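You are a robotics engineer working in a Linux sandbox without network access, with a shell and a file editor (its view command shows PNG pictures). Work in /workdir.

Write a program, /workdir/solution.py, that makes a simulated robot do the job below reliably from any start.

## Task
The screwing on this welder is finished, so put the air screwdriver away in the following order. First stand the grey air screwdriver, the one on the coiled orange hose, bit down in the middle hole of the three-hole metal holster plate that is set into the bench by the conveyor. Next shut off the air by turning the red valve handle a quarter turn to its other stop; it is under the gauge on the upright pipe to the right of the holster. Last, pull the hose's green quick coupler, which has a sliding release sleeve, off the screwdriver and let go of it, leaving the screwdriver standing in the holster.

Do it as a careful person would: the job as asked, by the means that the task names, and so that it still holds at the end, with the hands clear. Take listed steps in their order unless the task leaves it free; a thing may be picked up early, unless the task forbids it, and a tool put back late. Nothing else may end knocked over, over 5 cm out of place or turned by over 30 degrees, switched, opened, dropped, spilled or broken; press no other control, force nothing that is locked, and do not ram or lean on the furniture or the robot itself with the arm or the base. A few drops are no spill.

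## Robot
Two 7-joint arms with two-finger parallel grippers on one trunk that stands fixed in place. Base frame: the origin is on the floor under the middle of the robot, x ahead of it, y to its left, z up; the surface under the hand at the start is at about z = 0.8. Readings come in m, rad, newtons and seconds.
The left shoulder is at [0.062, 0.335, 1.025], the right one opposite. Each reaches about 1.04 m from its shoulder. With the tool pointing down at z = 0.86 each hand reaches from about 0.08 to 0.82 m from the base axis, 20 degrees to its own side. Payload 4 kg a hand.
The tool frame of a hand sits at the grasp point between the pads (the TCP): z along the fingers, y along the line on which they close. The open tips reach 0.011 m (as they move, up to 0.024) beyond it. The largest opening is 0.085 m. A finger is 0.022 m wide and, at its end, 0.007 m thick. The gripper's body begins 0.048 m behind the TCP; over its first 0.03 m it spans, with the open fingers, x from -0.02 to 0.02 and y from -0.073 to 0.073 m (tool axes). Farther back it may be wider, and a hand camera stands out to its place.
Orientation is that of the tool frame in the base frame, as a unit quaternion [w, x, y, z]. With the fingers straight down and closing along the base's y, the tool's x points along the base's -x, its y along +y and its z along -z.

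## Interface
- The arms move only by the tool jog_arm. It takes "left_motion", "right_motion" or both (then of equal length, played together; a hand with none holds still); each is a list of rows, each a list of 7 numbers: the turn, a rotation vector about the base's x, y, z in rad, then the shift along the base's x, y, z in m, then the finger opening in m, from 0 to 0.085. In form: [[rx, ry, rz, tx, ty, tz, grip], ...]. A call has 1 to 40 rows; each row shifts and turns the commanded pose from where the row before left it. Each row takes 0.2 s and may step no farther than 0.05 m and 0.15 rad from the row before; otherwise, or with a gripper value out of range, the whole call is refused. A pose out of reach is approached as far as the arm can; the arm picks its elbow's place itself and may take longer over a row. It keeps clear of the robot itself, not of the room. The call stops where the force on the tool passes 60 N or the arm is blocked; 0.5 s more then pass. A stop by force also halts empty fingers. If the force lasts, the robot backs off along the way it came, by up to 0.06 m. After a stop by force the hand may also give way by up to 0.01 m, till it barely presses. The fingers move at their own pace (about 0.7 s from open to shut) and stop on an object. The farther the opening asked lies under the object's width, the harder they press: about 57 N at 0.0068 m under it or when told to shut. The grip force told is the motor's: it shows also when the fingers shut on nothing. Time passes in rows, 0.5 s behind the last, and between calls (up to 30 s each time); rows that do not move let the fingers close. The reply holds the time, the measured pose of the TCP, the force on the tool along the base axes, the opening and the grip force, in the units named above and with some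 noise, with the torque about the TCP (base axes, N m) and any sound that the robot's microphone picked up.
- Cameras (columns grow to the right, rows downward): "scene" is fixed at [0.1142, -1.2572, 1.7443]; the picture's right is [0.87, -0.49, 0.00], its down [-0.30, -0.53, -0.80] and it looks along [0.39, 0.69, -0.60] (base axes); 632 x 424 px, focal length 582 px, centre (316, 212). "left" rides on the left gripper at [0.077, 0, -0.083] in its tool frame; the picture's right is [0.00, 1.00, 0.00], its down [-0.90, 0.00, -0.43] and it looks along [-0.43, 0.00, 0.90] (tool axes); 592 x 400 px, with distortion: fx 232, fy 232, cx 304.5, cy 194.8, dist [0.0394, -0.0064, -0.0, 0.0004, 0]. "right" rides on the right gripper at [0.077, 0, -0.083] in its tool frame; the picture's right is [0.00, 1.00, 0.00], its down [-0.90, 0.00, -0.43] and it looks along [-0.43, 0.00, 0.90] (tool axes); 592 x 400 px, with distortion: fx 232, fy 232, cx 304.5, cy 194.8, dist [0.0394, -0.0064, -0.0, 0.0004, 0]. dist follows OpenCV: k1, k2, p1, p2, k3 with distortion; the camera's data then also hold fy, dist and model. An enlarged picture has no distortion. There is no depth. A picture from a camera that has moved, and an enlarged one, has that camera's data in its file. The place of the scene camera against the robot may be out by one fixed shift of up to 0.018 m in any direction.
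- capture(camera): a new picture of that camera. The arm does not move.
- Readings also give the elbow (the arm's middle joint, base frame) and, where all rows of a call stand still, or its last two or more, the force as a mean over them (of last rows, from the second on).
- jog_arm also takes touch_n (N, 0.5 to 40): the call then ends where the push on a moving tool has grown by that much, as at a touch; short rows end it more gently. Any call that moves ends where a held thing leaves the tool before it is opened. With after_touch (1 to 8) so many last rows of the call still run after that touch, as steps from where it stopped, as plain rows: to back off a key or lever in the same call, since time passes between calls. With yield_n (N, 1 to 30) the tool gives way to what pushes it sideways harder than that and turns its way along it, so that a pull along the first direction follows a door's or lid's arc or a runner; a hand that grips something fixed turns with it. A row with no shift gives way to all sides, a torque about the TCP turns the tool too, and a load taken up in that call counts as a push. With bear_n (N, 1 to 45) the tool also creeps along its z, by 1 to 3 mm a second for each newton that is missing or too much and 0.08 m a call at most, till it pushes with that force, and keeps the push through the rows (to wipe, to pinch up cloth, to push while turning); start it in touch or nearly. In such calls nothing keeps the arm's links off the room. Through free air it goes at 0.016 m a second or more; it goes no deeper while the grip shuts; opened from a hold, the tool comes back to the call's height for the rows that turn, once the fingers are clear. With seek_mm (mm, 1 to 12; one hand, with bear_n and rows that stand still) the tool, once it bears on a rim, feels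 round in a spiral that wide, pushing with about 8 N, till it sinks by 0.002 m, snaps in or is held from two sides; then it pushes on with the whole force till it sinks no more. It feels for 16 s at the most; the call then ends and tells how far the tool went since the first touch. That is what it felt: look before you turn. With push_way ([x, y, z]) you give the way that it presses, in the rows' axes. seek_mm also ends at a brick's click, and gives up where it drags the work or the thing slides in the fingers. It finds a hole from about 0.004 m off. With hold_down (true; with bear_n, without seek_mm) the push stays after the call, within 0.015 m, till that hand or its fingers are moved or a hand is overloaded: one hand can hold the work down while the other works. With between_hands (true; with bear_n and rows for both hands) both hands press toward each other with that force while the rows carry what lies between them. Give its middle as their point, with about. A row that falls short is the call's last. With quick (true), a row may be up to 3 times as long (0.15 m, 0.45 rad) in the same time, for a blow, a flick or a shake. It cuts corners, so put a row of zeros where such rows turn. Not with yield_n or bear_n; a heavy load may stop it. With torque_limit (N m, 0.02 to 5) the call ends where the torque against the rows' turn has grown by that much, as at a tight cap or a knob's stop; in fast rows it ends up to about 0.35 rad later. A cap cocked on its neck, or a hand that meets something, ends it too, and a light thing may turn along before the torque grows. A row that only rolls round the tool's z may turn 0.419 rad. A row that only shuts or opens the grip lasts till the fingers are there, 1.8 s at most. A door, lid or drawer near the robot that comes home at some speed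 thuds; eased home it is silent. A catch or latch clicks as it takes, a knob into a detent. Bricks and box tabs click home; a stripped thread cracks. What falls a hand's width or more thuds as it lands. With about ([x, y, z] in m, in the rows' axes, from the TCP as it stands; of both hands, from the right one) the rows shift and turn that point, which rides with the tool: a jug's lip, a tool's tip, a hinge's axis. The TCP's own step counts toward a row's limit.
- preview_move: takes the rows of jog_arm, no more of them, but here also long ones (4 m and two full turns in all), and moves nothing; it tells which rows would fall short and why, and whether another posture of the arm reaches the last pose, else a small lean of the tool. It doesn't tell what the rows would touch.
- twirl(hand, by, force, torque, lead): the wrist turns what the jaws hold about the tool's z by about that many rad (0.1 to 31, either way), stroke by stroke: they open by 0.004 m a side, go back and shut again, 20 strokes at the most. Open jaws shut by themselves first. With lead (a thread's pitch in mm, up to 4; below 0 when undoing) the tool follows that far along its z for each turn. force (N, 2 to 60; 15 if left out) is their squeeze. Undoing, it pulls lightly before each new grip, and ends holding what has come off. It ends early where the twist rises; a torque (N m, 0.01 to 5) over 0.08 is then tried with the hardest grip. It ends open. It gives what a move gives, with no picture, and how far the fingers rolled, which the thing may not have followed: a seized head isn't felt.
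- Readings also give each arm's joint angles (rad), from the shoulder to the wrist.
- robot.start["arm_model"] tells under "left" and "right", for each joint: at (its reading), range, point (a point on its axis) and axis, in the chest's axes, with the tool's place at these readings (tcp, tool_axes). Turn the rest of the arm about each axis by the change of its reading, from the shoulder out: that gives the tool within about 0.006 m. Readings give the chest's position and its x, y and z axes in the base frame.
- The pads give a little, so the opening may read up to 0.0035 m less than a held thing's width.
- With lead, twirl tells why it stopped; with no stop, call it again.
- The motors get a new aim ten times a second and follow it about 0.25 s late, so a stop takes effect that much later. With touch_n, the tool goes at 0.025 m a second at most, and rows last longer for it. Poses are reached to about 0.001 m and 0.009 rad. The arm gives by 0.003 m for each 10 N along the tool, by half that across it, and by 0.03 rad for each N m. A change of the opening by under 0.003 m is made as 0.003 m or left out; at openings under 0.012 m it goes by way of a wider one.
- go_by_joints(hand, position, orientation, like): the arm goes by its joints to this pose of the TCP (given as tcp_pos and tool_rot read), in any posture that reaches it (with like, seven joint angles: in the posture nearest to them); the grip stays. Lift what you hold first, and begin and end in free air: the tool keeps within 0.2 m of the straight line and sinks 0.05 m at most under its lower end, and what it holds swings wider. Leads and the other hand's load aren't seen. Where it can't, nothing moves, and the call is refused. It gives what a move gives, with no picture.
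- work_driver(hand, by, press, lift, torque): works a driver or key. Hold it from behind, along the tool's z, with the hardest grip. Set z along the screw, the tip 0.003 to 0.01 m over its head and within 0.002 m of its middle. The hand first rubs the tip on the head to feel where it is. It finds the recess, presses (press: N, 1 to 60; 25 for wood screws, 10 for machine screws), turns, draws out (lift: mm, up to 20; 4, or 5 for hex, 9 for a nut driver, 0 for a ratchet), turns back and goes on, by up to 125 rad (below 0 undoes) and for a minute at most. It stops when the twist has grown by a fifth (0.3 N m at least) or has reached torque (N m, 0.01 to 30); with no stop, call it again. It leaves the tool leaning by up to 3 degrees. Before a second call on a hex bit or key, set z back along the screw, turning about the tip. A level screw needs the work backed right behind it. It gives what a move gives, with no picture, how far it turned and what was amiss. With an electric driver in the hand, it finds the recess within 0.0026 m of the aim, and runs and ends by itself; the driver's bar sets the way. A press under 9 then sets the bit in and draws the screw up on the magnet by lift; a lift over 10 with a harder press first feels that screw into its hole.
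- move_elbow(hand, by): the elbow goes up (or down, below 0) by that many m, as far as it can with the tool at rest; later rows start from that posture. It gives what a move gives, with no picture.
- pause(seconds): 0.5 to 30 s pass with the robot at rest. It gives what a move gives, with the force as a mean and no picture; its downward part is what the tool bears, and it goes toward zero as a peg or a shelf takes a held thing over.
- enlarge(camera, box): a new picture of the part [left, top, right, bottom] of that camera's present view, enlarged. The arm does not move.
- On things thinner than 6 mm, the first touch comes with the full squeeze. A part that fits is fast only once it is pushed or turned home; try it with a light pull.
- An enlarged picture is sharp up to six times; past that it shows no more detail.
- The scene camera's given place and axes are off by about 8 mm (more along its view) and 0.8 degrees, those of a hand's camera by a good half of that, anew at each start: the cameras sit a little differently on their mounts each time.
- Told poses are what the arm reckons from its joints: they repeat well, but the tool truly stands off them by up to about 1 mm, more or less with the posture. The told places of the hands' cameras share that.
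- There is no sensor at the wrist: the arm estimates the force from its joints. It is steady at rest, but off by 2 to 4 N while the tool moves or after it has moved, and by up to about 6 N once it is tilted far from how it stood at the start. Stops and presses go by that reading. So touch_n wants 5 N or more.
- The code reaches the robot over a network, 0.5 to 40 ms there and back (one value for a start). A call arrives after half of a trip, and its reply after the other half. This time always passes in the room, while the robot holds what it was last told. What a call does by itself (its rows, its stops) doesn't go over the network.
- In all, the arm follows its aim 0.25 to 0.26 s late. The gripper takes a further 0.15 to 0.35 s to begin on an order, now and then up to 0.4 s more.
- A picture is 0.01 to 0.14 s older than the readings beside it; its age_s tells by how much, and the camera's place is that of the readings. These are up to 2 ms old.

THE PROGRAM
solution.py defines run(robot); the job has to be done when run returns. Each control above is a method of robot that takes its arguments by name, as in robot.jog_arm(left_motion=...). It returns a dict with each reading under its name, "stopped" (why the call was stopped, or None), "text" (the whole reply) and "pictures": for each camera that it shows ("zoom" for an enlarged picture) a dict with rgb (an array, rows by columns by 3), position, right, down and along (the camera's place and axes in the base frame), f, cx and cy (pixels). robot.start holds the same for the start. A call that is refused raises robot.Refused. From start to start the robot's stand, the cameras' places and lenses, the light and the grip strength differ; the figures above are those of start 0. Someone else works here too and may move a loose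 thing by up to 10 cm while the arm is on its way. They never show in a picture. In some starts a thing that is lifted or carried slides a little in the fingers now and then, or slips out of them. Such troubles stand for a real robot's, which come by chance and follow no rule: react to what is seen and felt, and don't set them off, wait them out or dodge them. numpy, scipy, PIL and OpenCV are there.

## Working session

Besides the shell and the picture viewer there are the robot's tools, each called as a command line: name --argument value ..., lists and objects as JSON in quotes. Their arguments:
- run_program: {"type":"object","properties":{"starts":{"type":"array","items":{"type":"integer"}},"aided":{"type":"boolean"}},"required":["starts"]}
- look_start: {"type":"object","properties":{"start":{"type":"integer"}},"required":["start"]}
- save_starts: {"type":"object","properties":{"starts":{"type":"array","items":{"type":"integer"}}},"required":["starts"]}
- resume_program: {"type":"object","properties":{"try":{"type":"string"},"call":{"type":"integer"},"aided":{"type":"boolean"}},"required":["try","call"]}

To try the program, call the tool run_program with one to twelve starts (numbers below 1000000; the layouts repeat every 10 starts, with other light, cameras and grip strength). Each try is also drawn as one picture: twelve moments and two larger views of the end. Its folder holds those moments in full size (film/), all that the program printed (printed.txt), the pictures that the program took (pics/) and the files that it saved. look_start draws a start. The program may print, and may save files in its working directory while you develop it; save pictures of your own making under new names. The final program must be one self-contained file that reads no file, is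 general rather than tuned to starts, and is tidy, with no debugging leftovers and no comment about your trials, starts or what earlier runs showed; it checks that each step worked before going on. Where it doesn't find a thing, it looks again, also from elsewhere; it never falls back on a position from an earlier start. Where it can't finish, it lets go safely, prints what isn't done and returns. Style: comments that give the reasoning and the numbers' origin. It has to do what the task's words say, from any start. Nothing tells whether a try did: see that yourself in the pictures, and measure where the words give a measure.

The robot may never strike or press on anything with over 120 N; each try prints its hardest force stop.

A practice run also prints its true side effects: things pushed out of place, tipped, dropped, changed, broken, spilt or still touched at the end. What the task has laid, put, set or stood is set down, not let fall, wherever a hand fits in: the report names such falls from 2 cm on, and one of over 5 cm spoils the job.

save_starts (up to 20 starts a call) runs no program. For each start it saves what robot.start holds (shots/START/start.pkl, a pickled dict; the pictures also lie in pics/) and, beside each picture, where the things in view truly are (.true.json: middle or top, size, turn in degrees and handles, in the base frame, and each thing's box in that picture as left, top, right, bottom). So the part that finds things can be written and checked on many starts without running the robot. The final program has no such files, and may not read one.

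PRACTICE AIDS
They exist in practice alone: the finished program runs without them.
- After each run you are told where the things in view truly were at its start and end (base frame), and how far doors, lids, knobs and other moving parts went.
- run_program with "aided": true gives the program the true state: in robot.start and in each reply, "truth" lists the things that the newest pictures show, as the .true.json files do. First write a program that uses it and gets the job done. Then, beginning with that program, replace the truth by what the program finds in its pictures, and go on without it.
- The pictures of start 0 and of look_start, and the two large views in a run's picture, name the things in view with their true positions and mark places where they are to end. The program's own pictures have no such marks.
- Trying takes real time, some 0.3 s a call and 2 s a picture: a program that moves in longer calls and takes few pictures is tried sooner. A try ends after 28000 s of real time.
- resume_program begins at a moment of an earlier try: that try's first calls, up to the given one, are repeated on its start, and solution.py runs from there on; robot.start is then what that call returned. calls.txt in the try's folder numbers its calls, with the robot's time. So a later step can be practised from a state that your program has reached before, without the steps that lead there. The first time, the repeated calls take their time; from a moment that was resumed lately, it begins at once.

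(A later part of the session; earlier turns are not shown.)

View /tmp/end26.png

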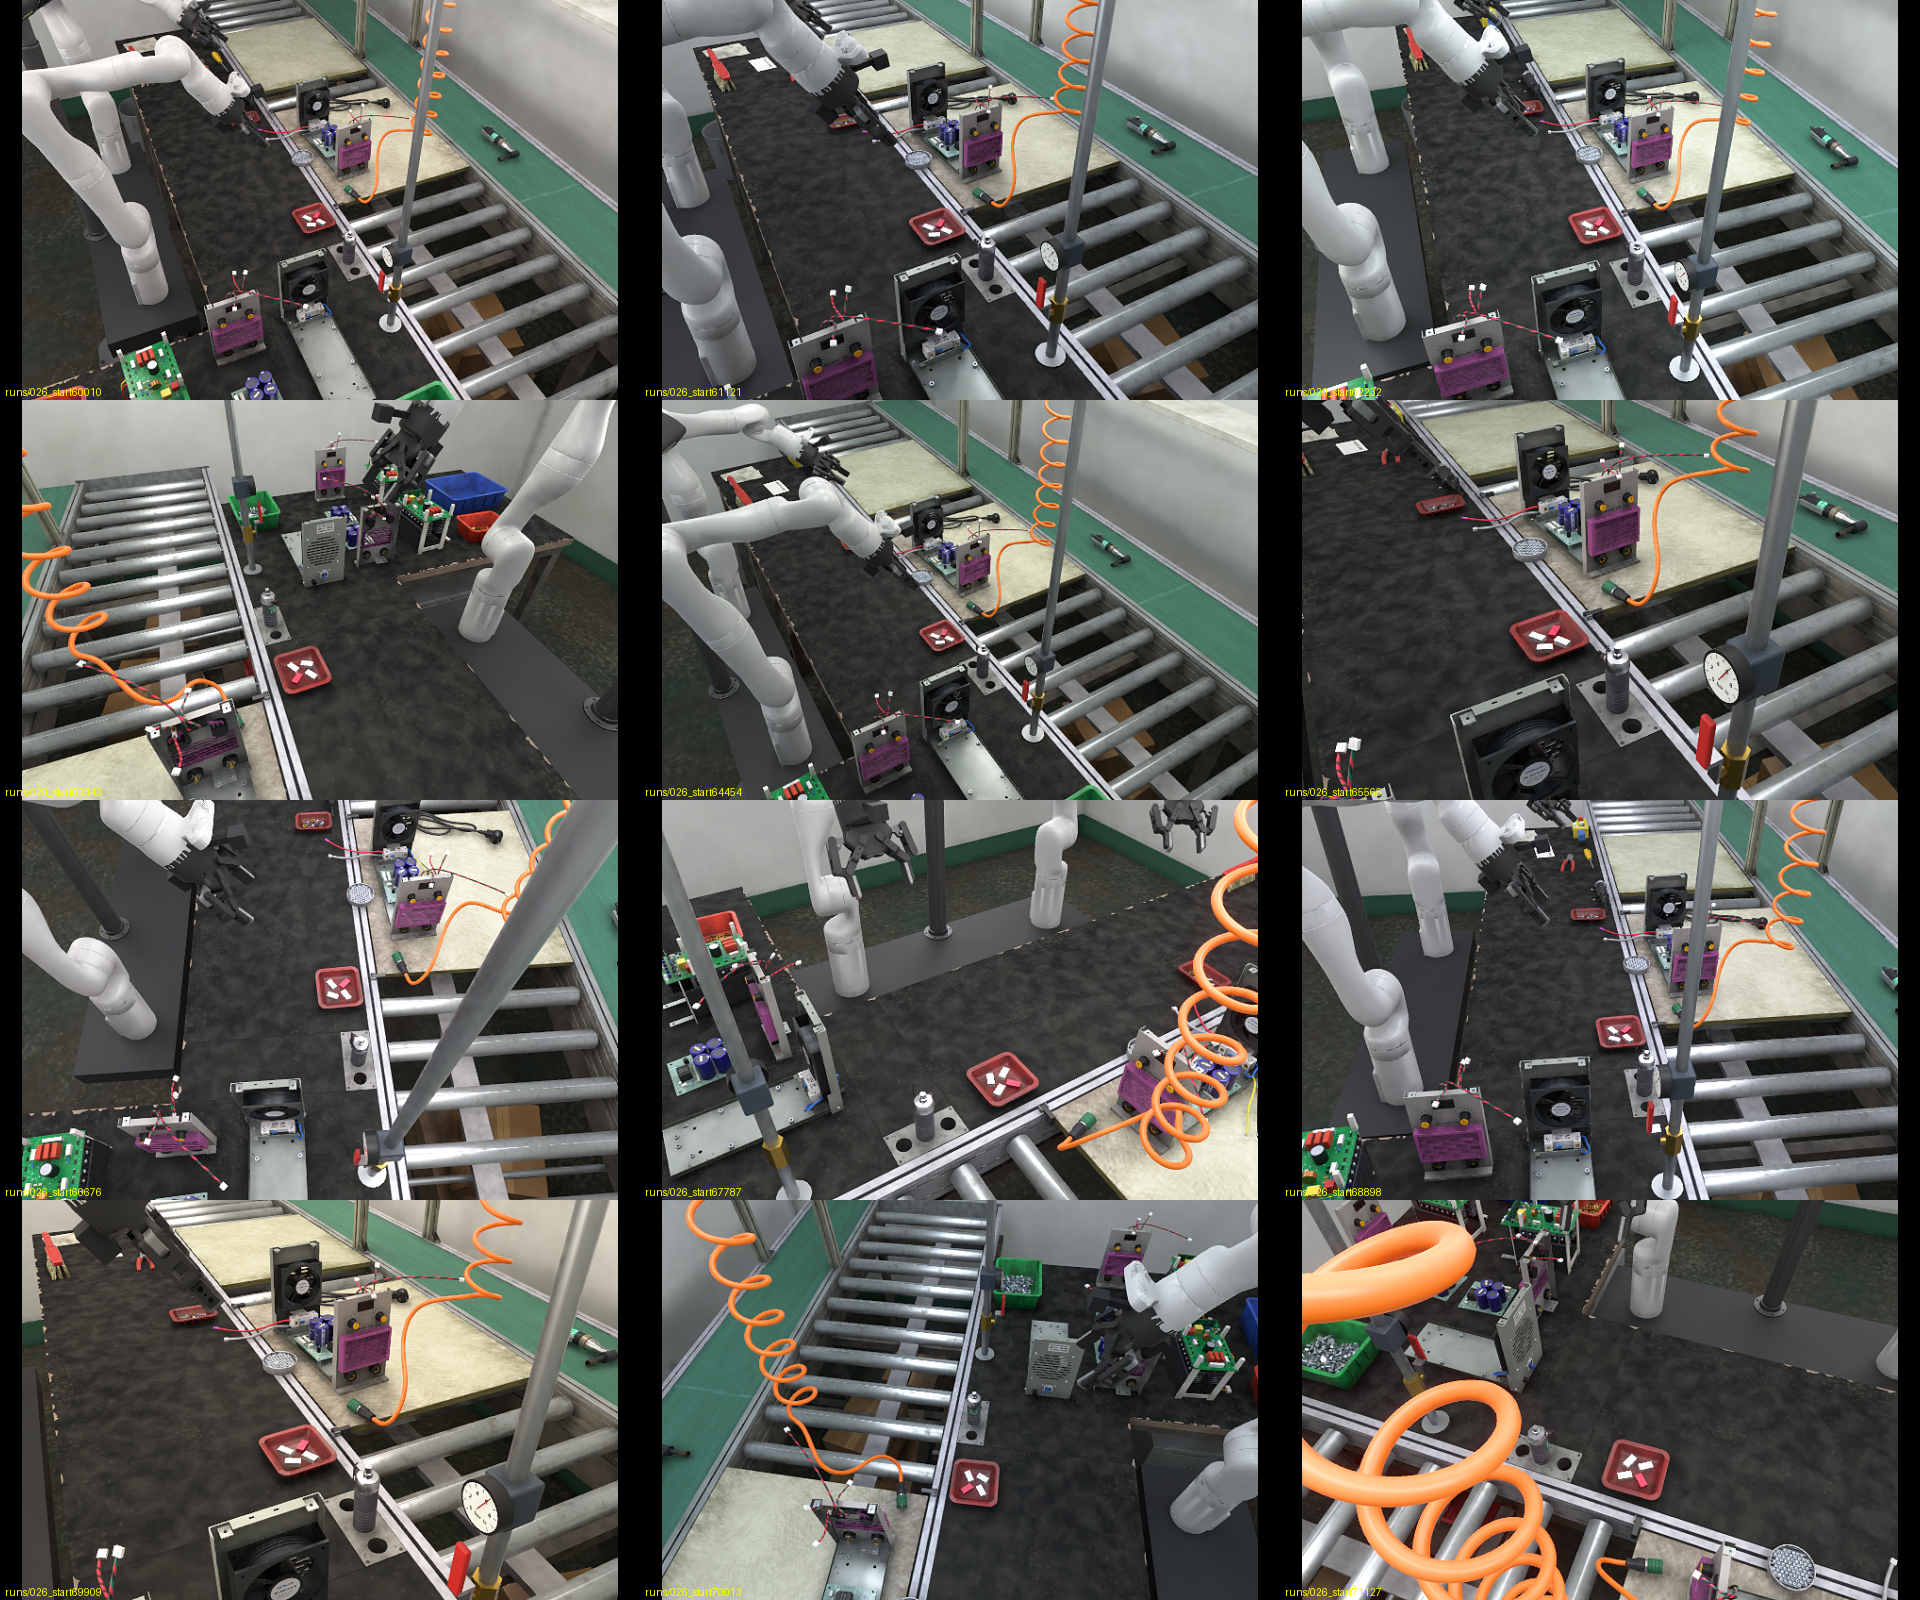

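View /tmp/end26r.png

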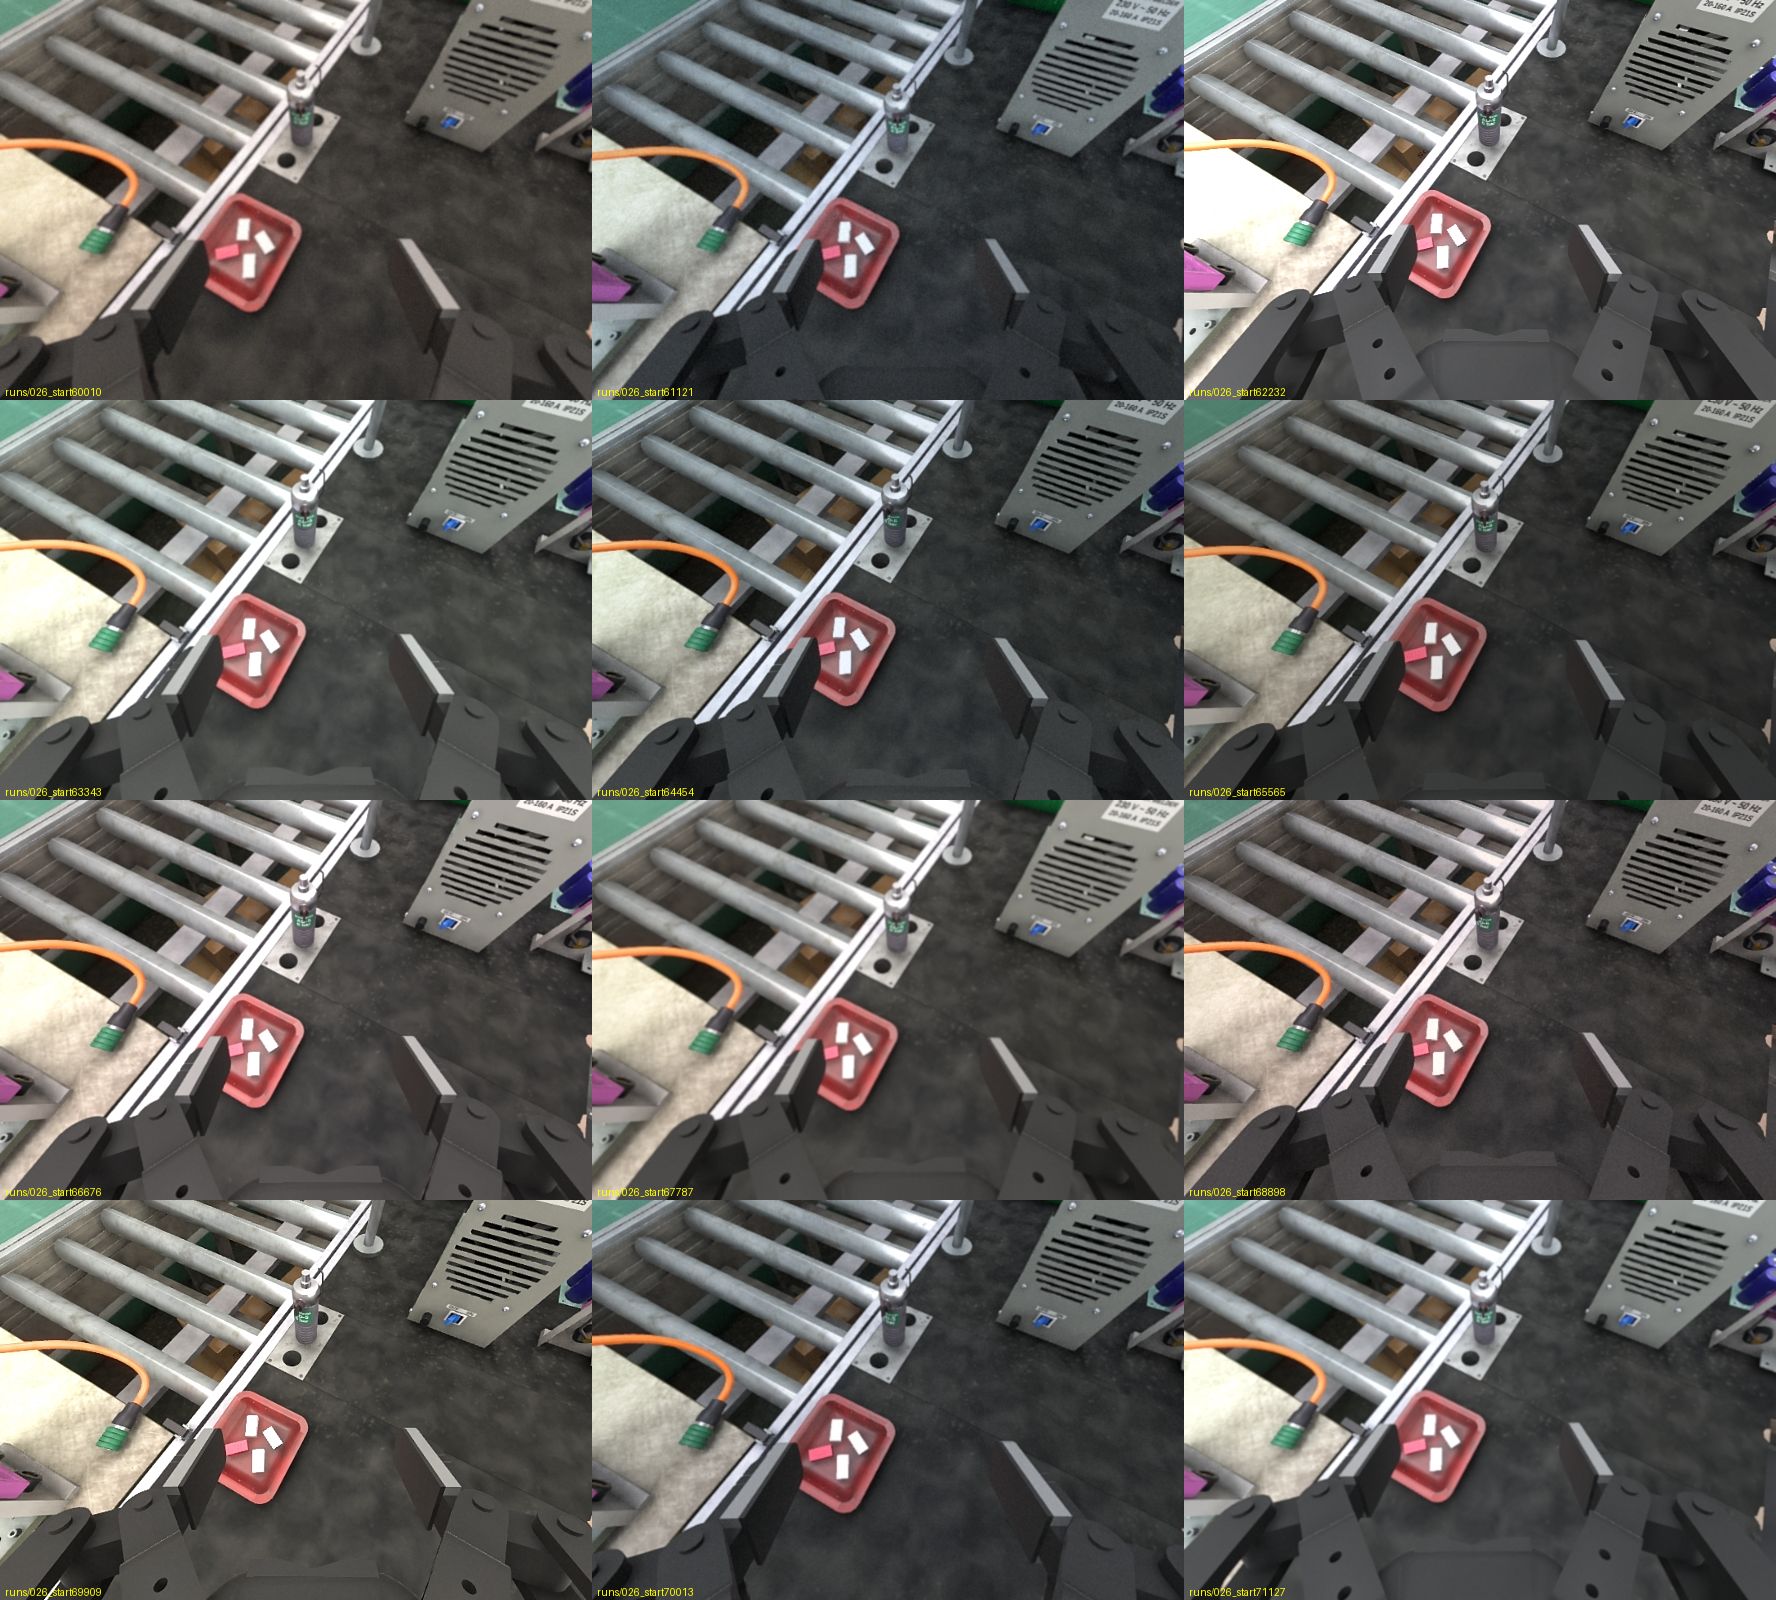

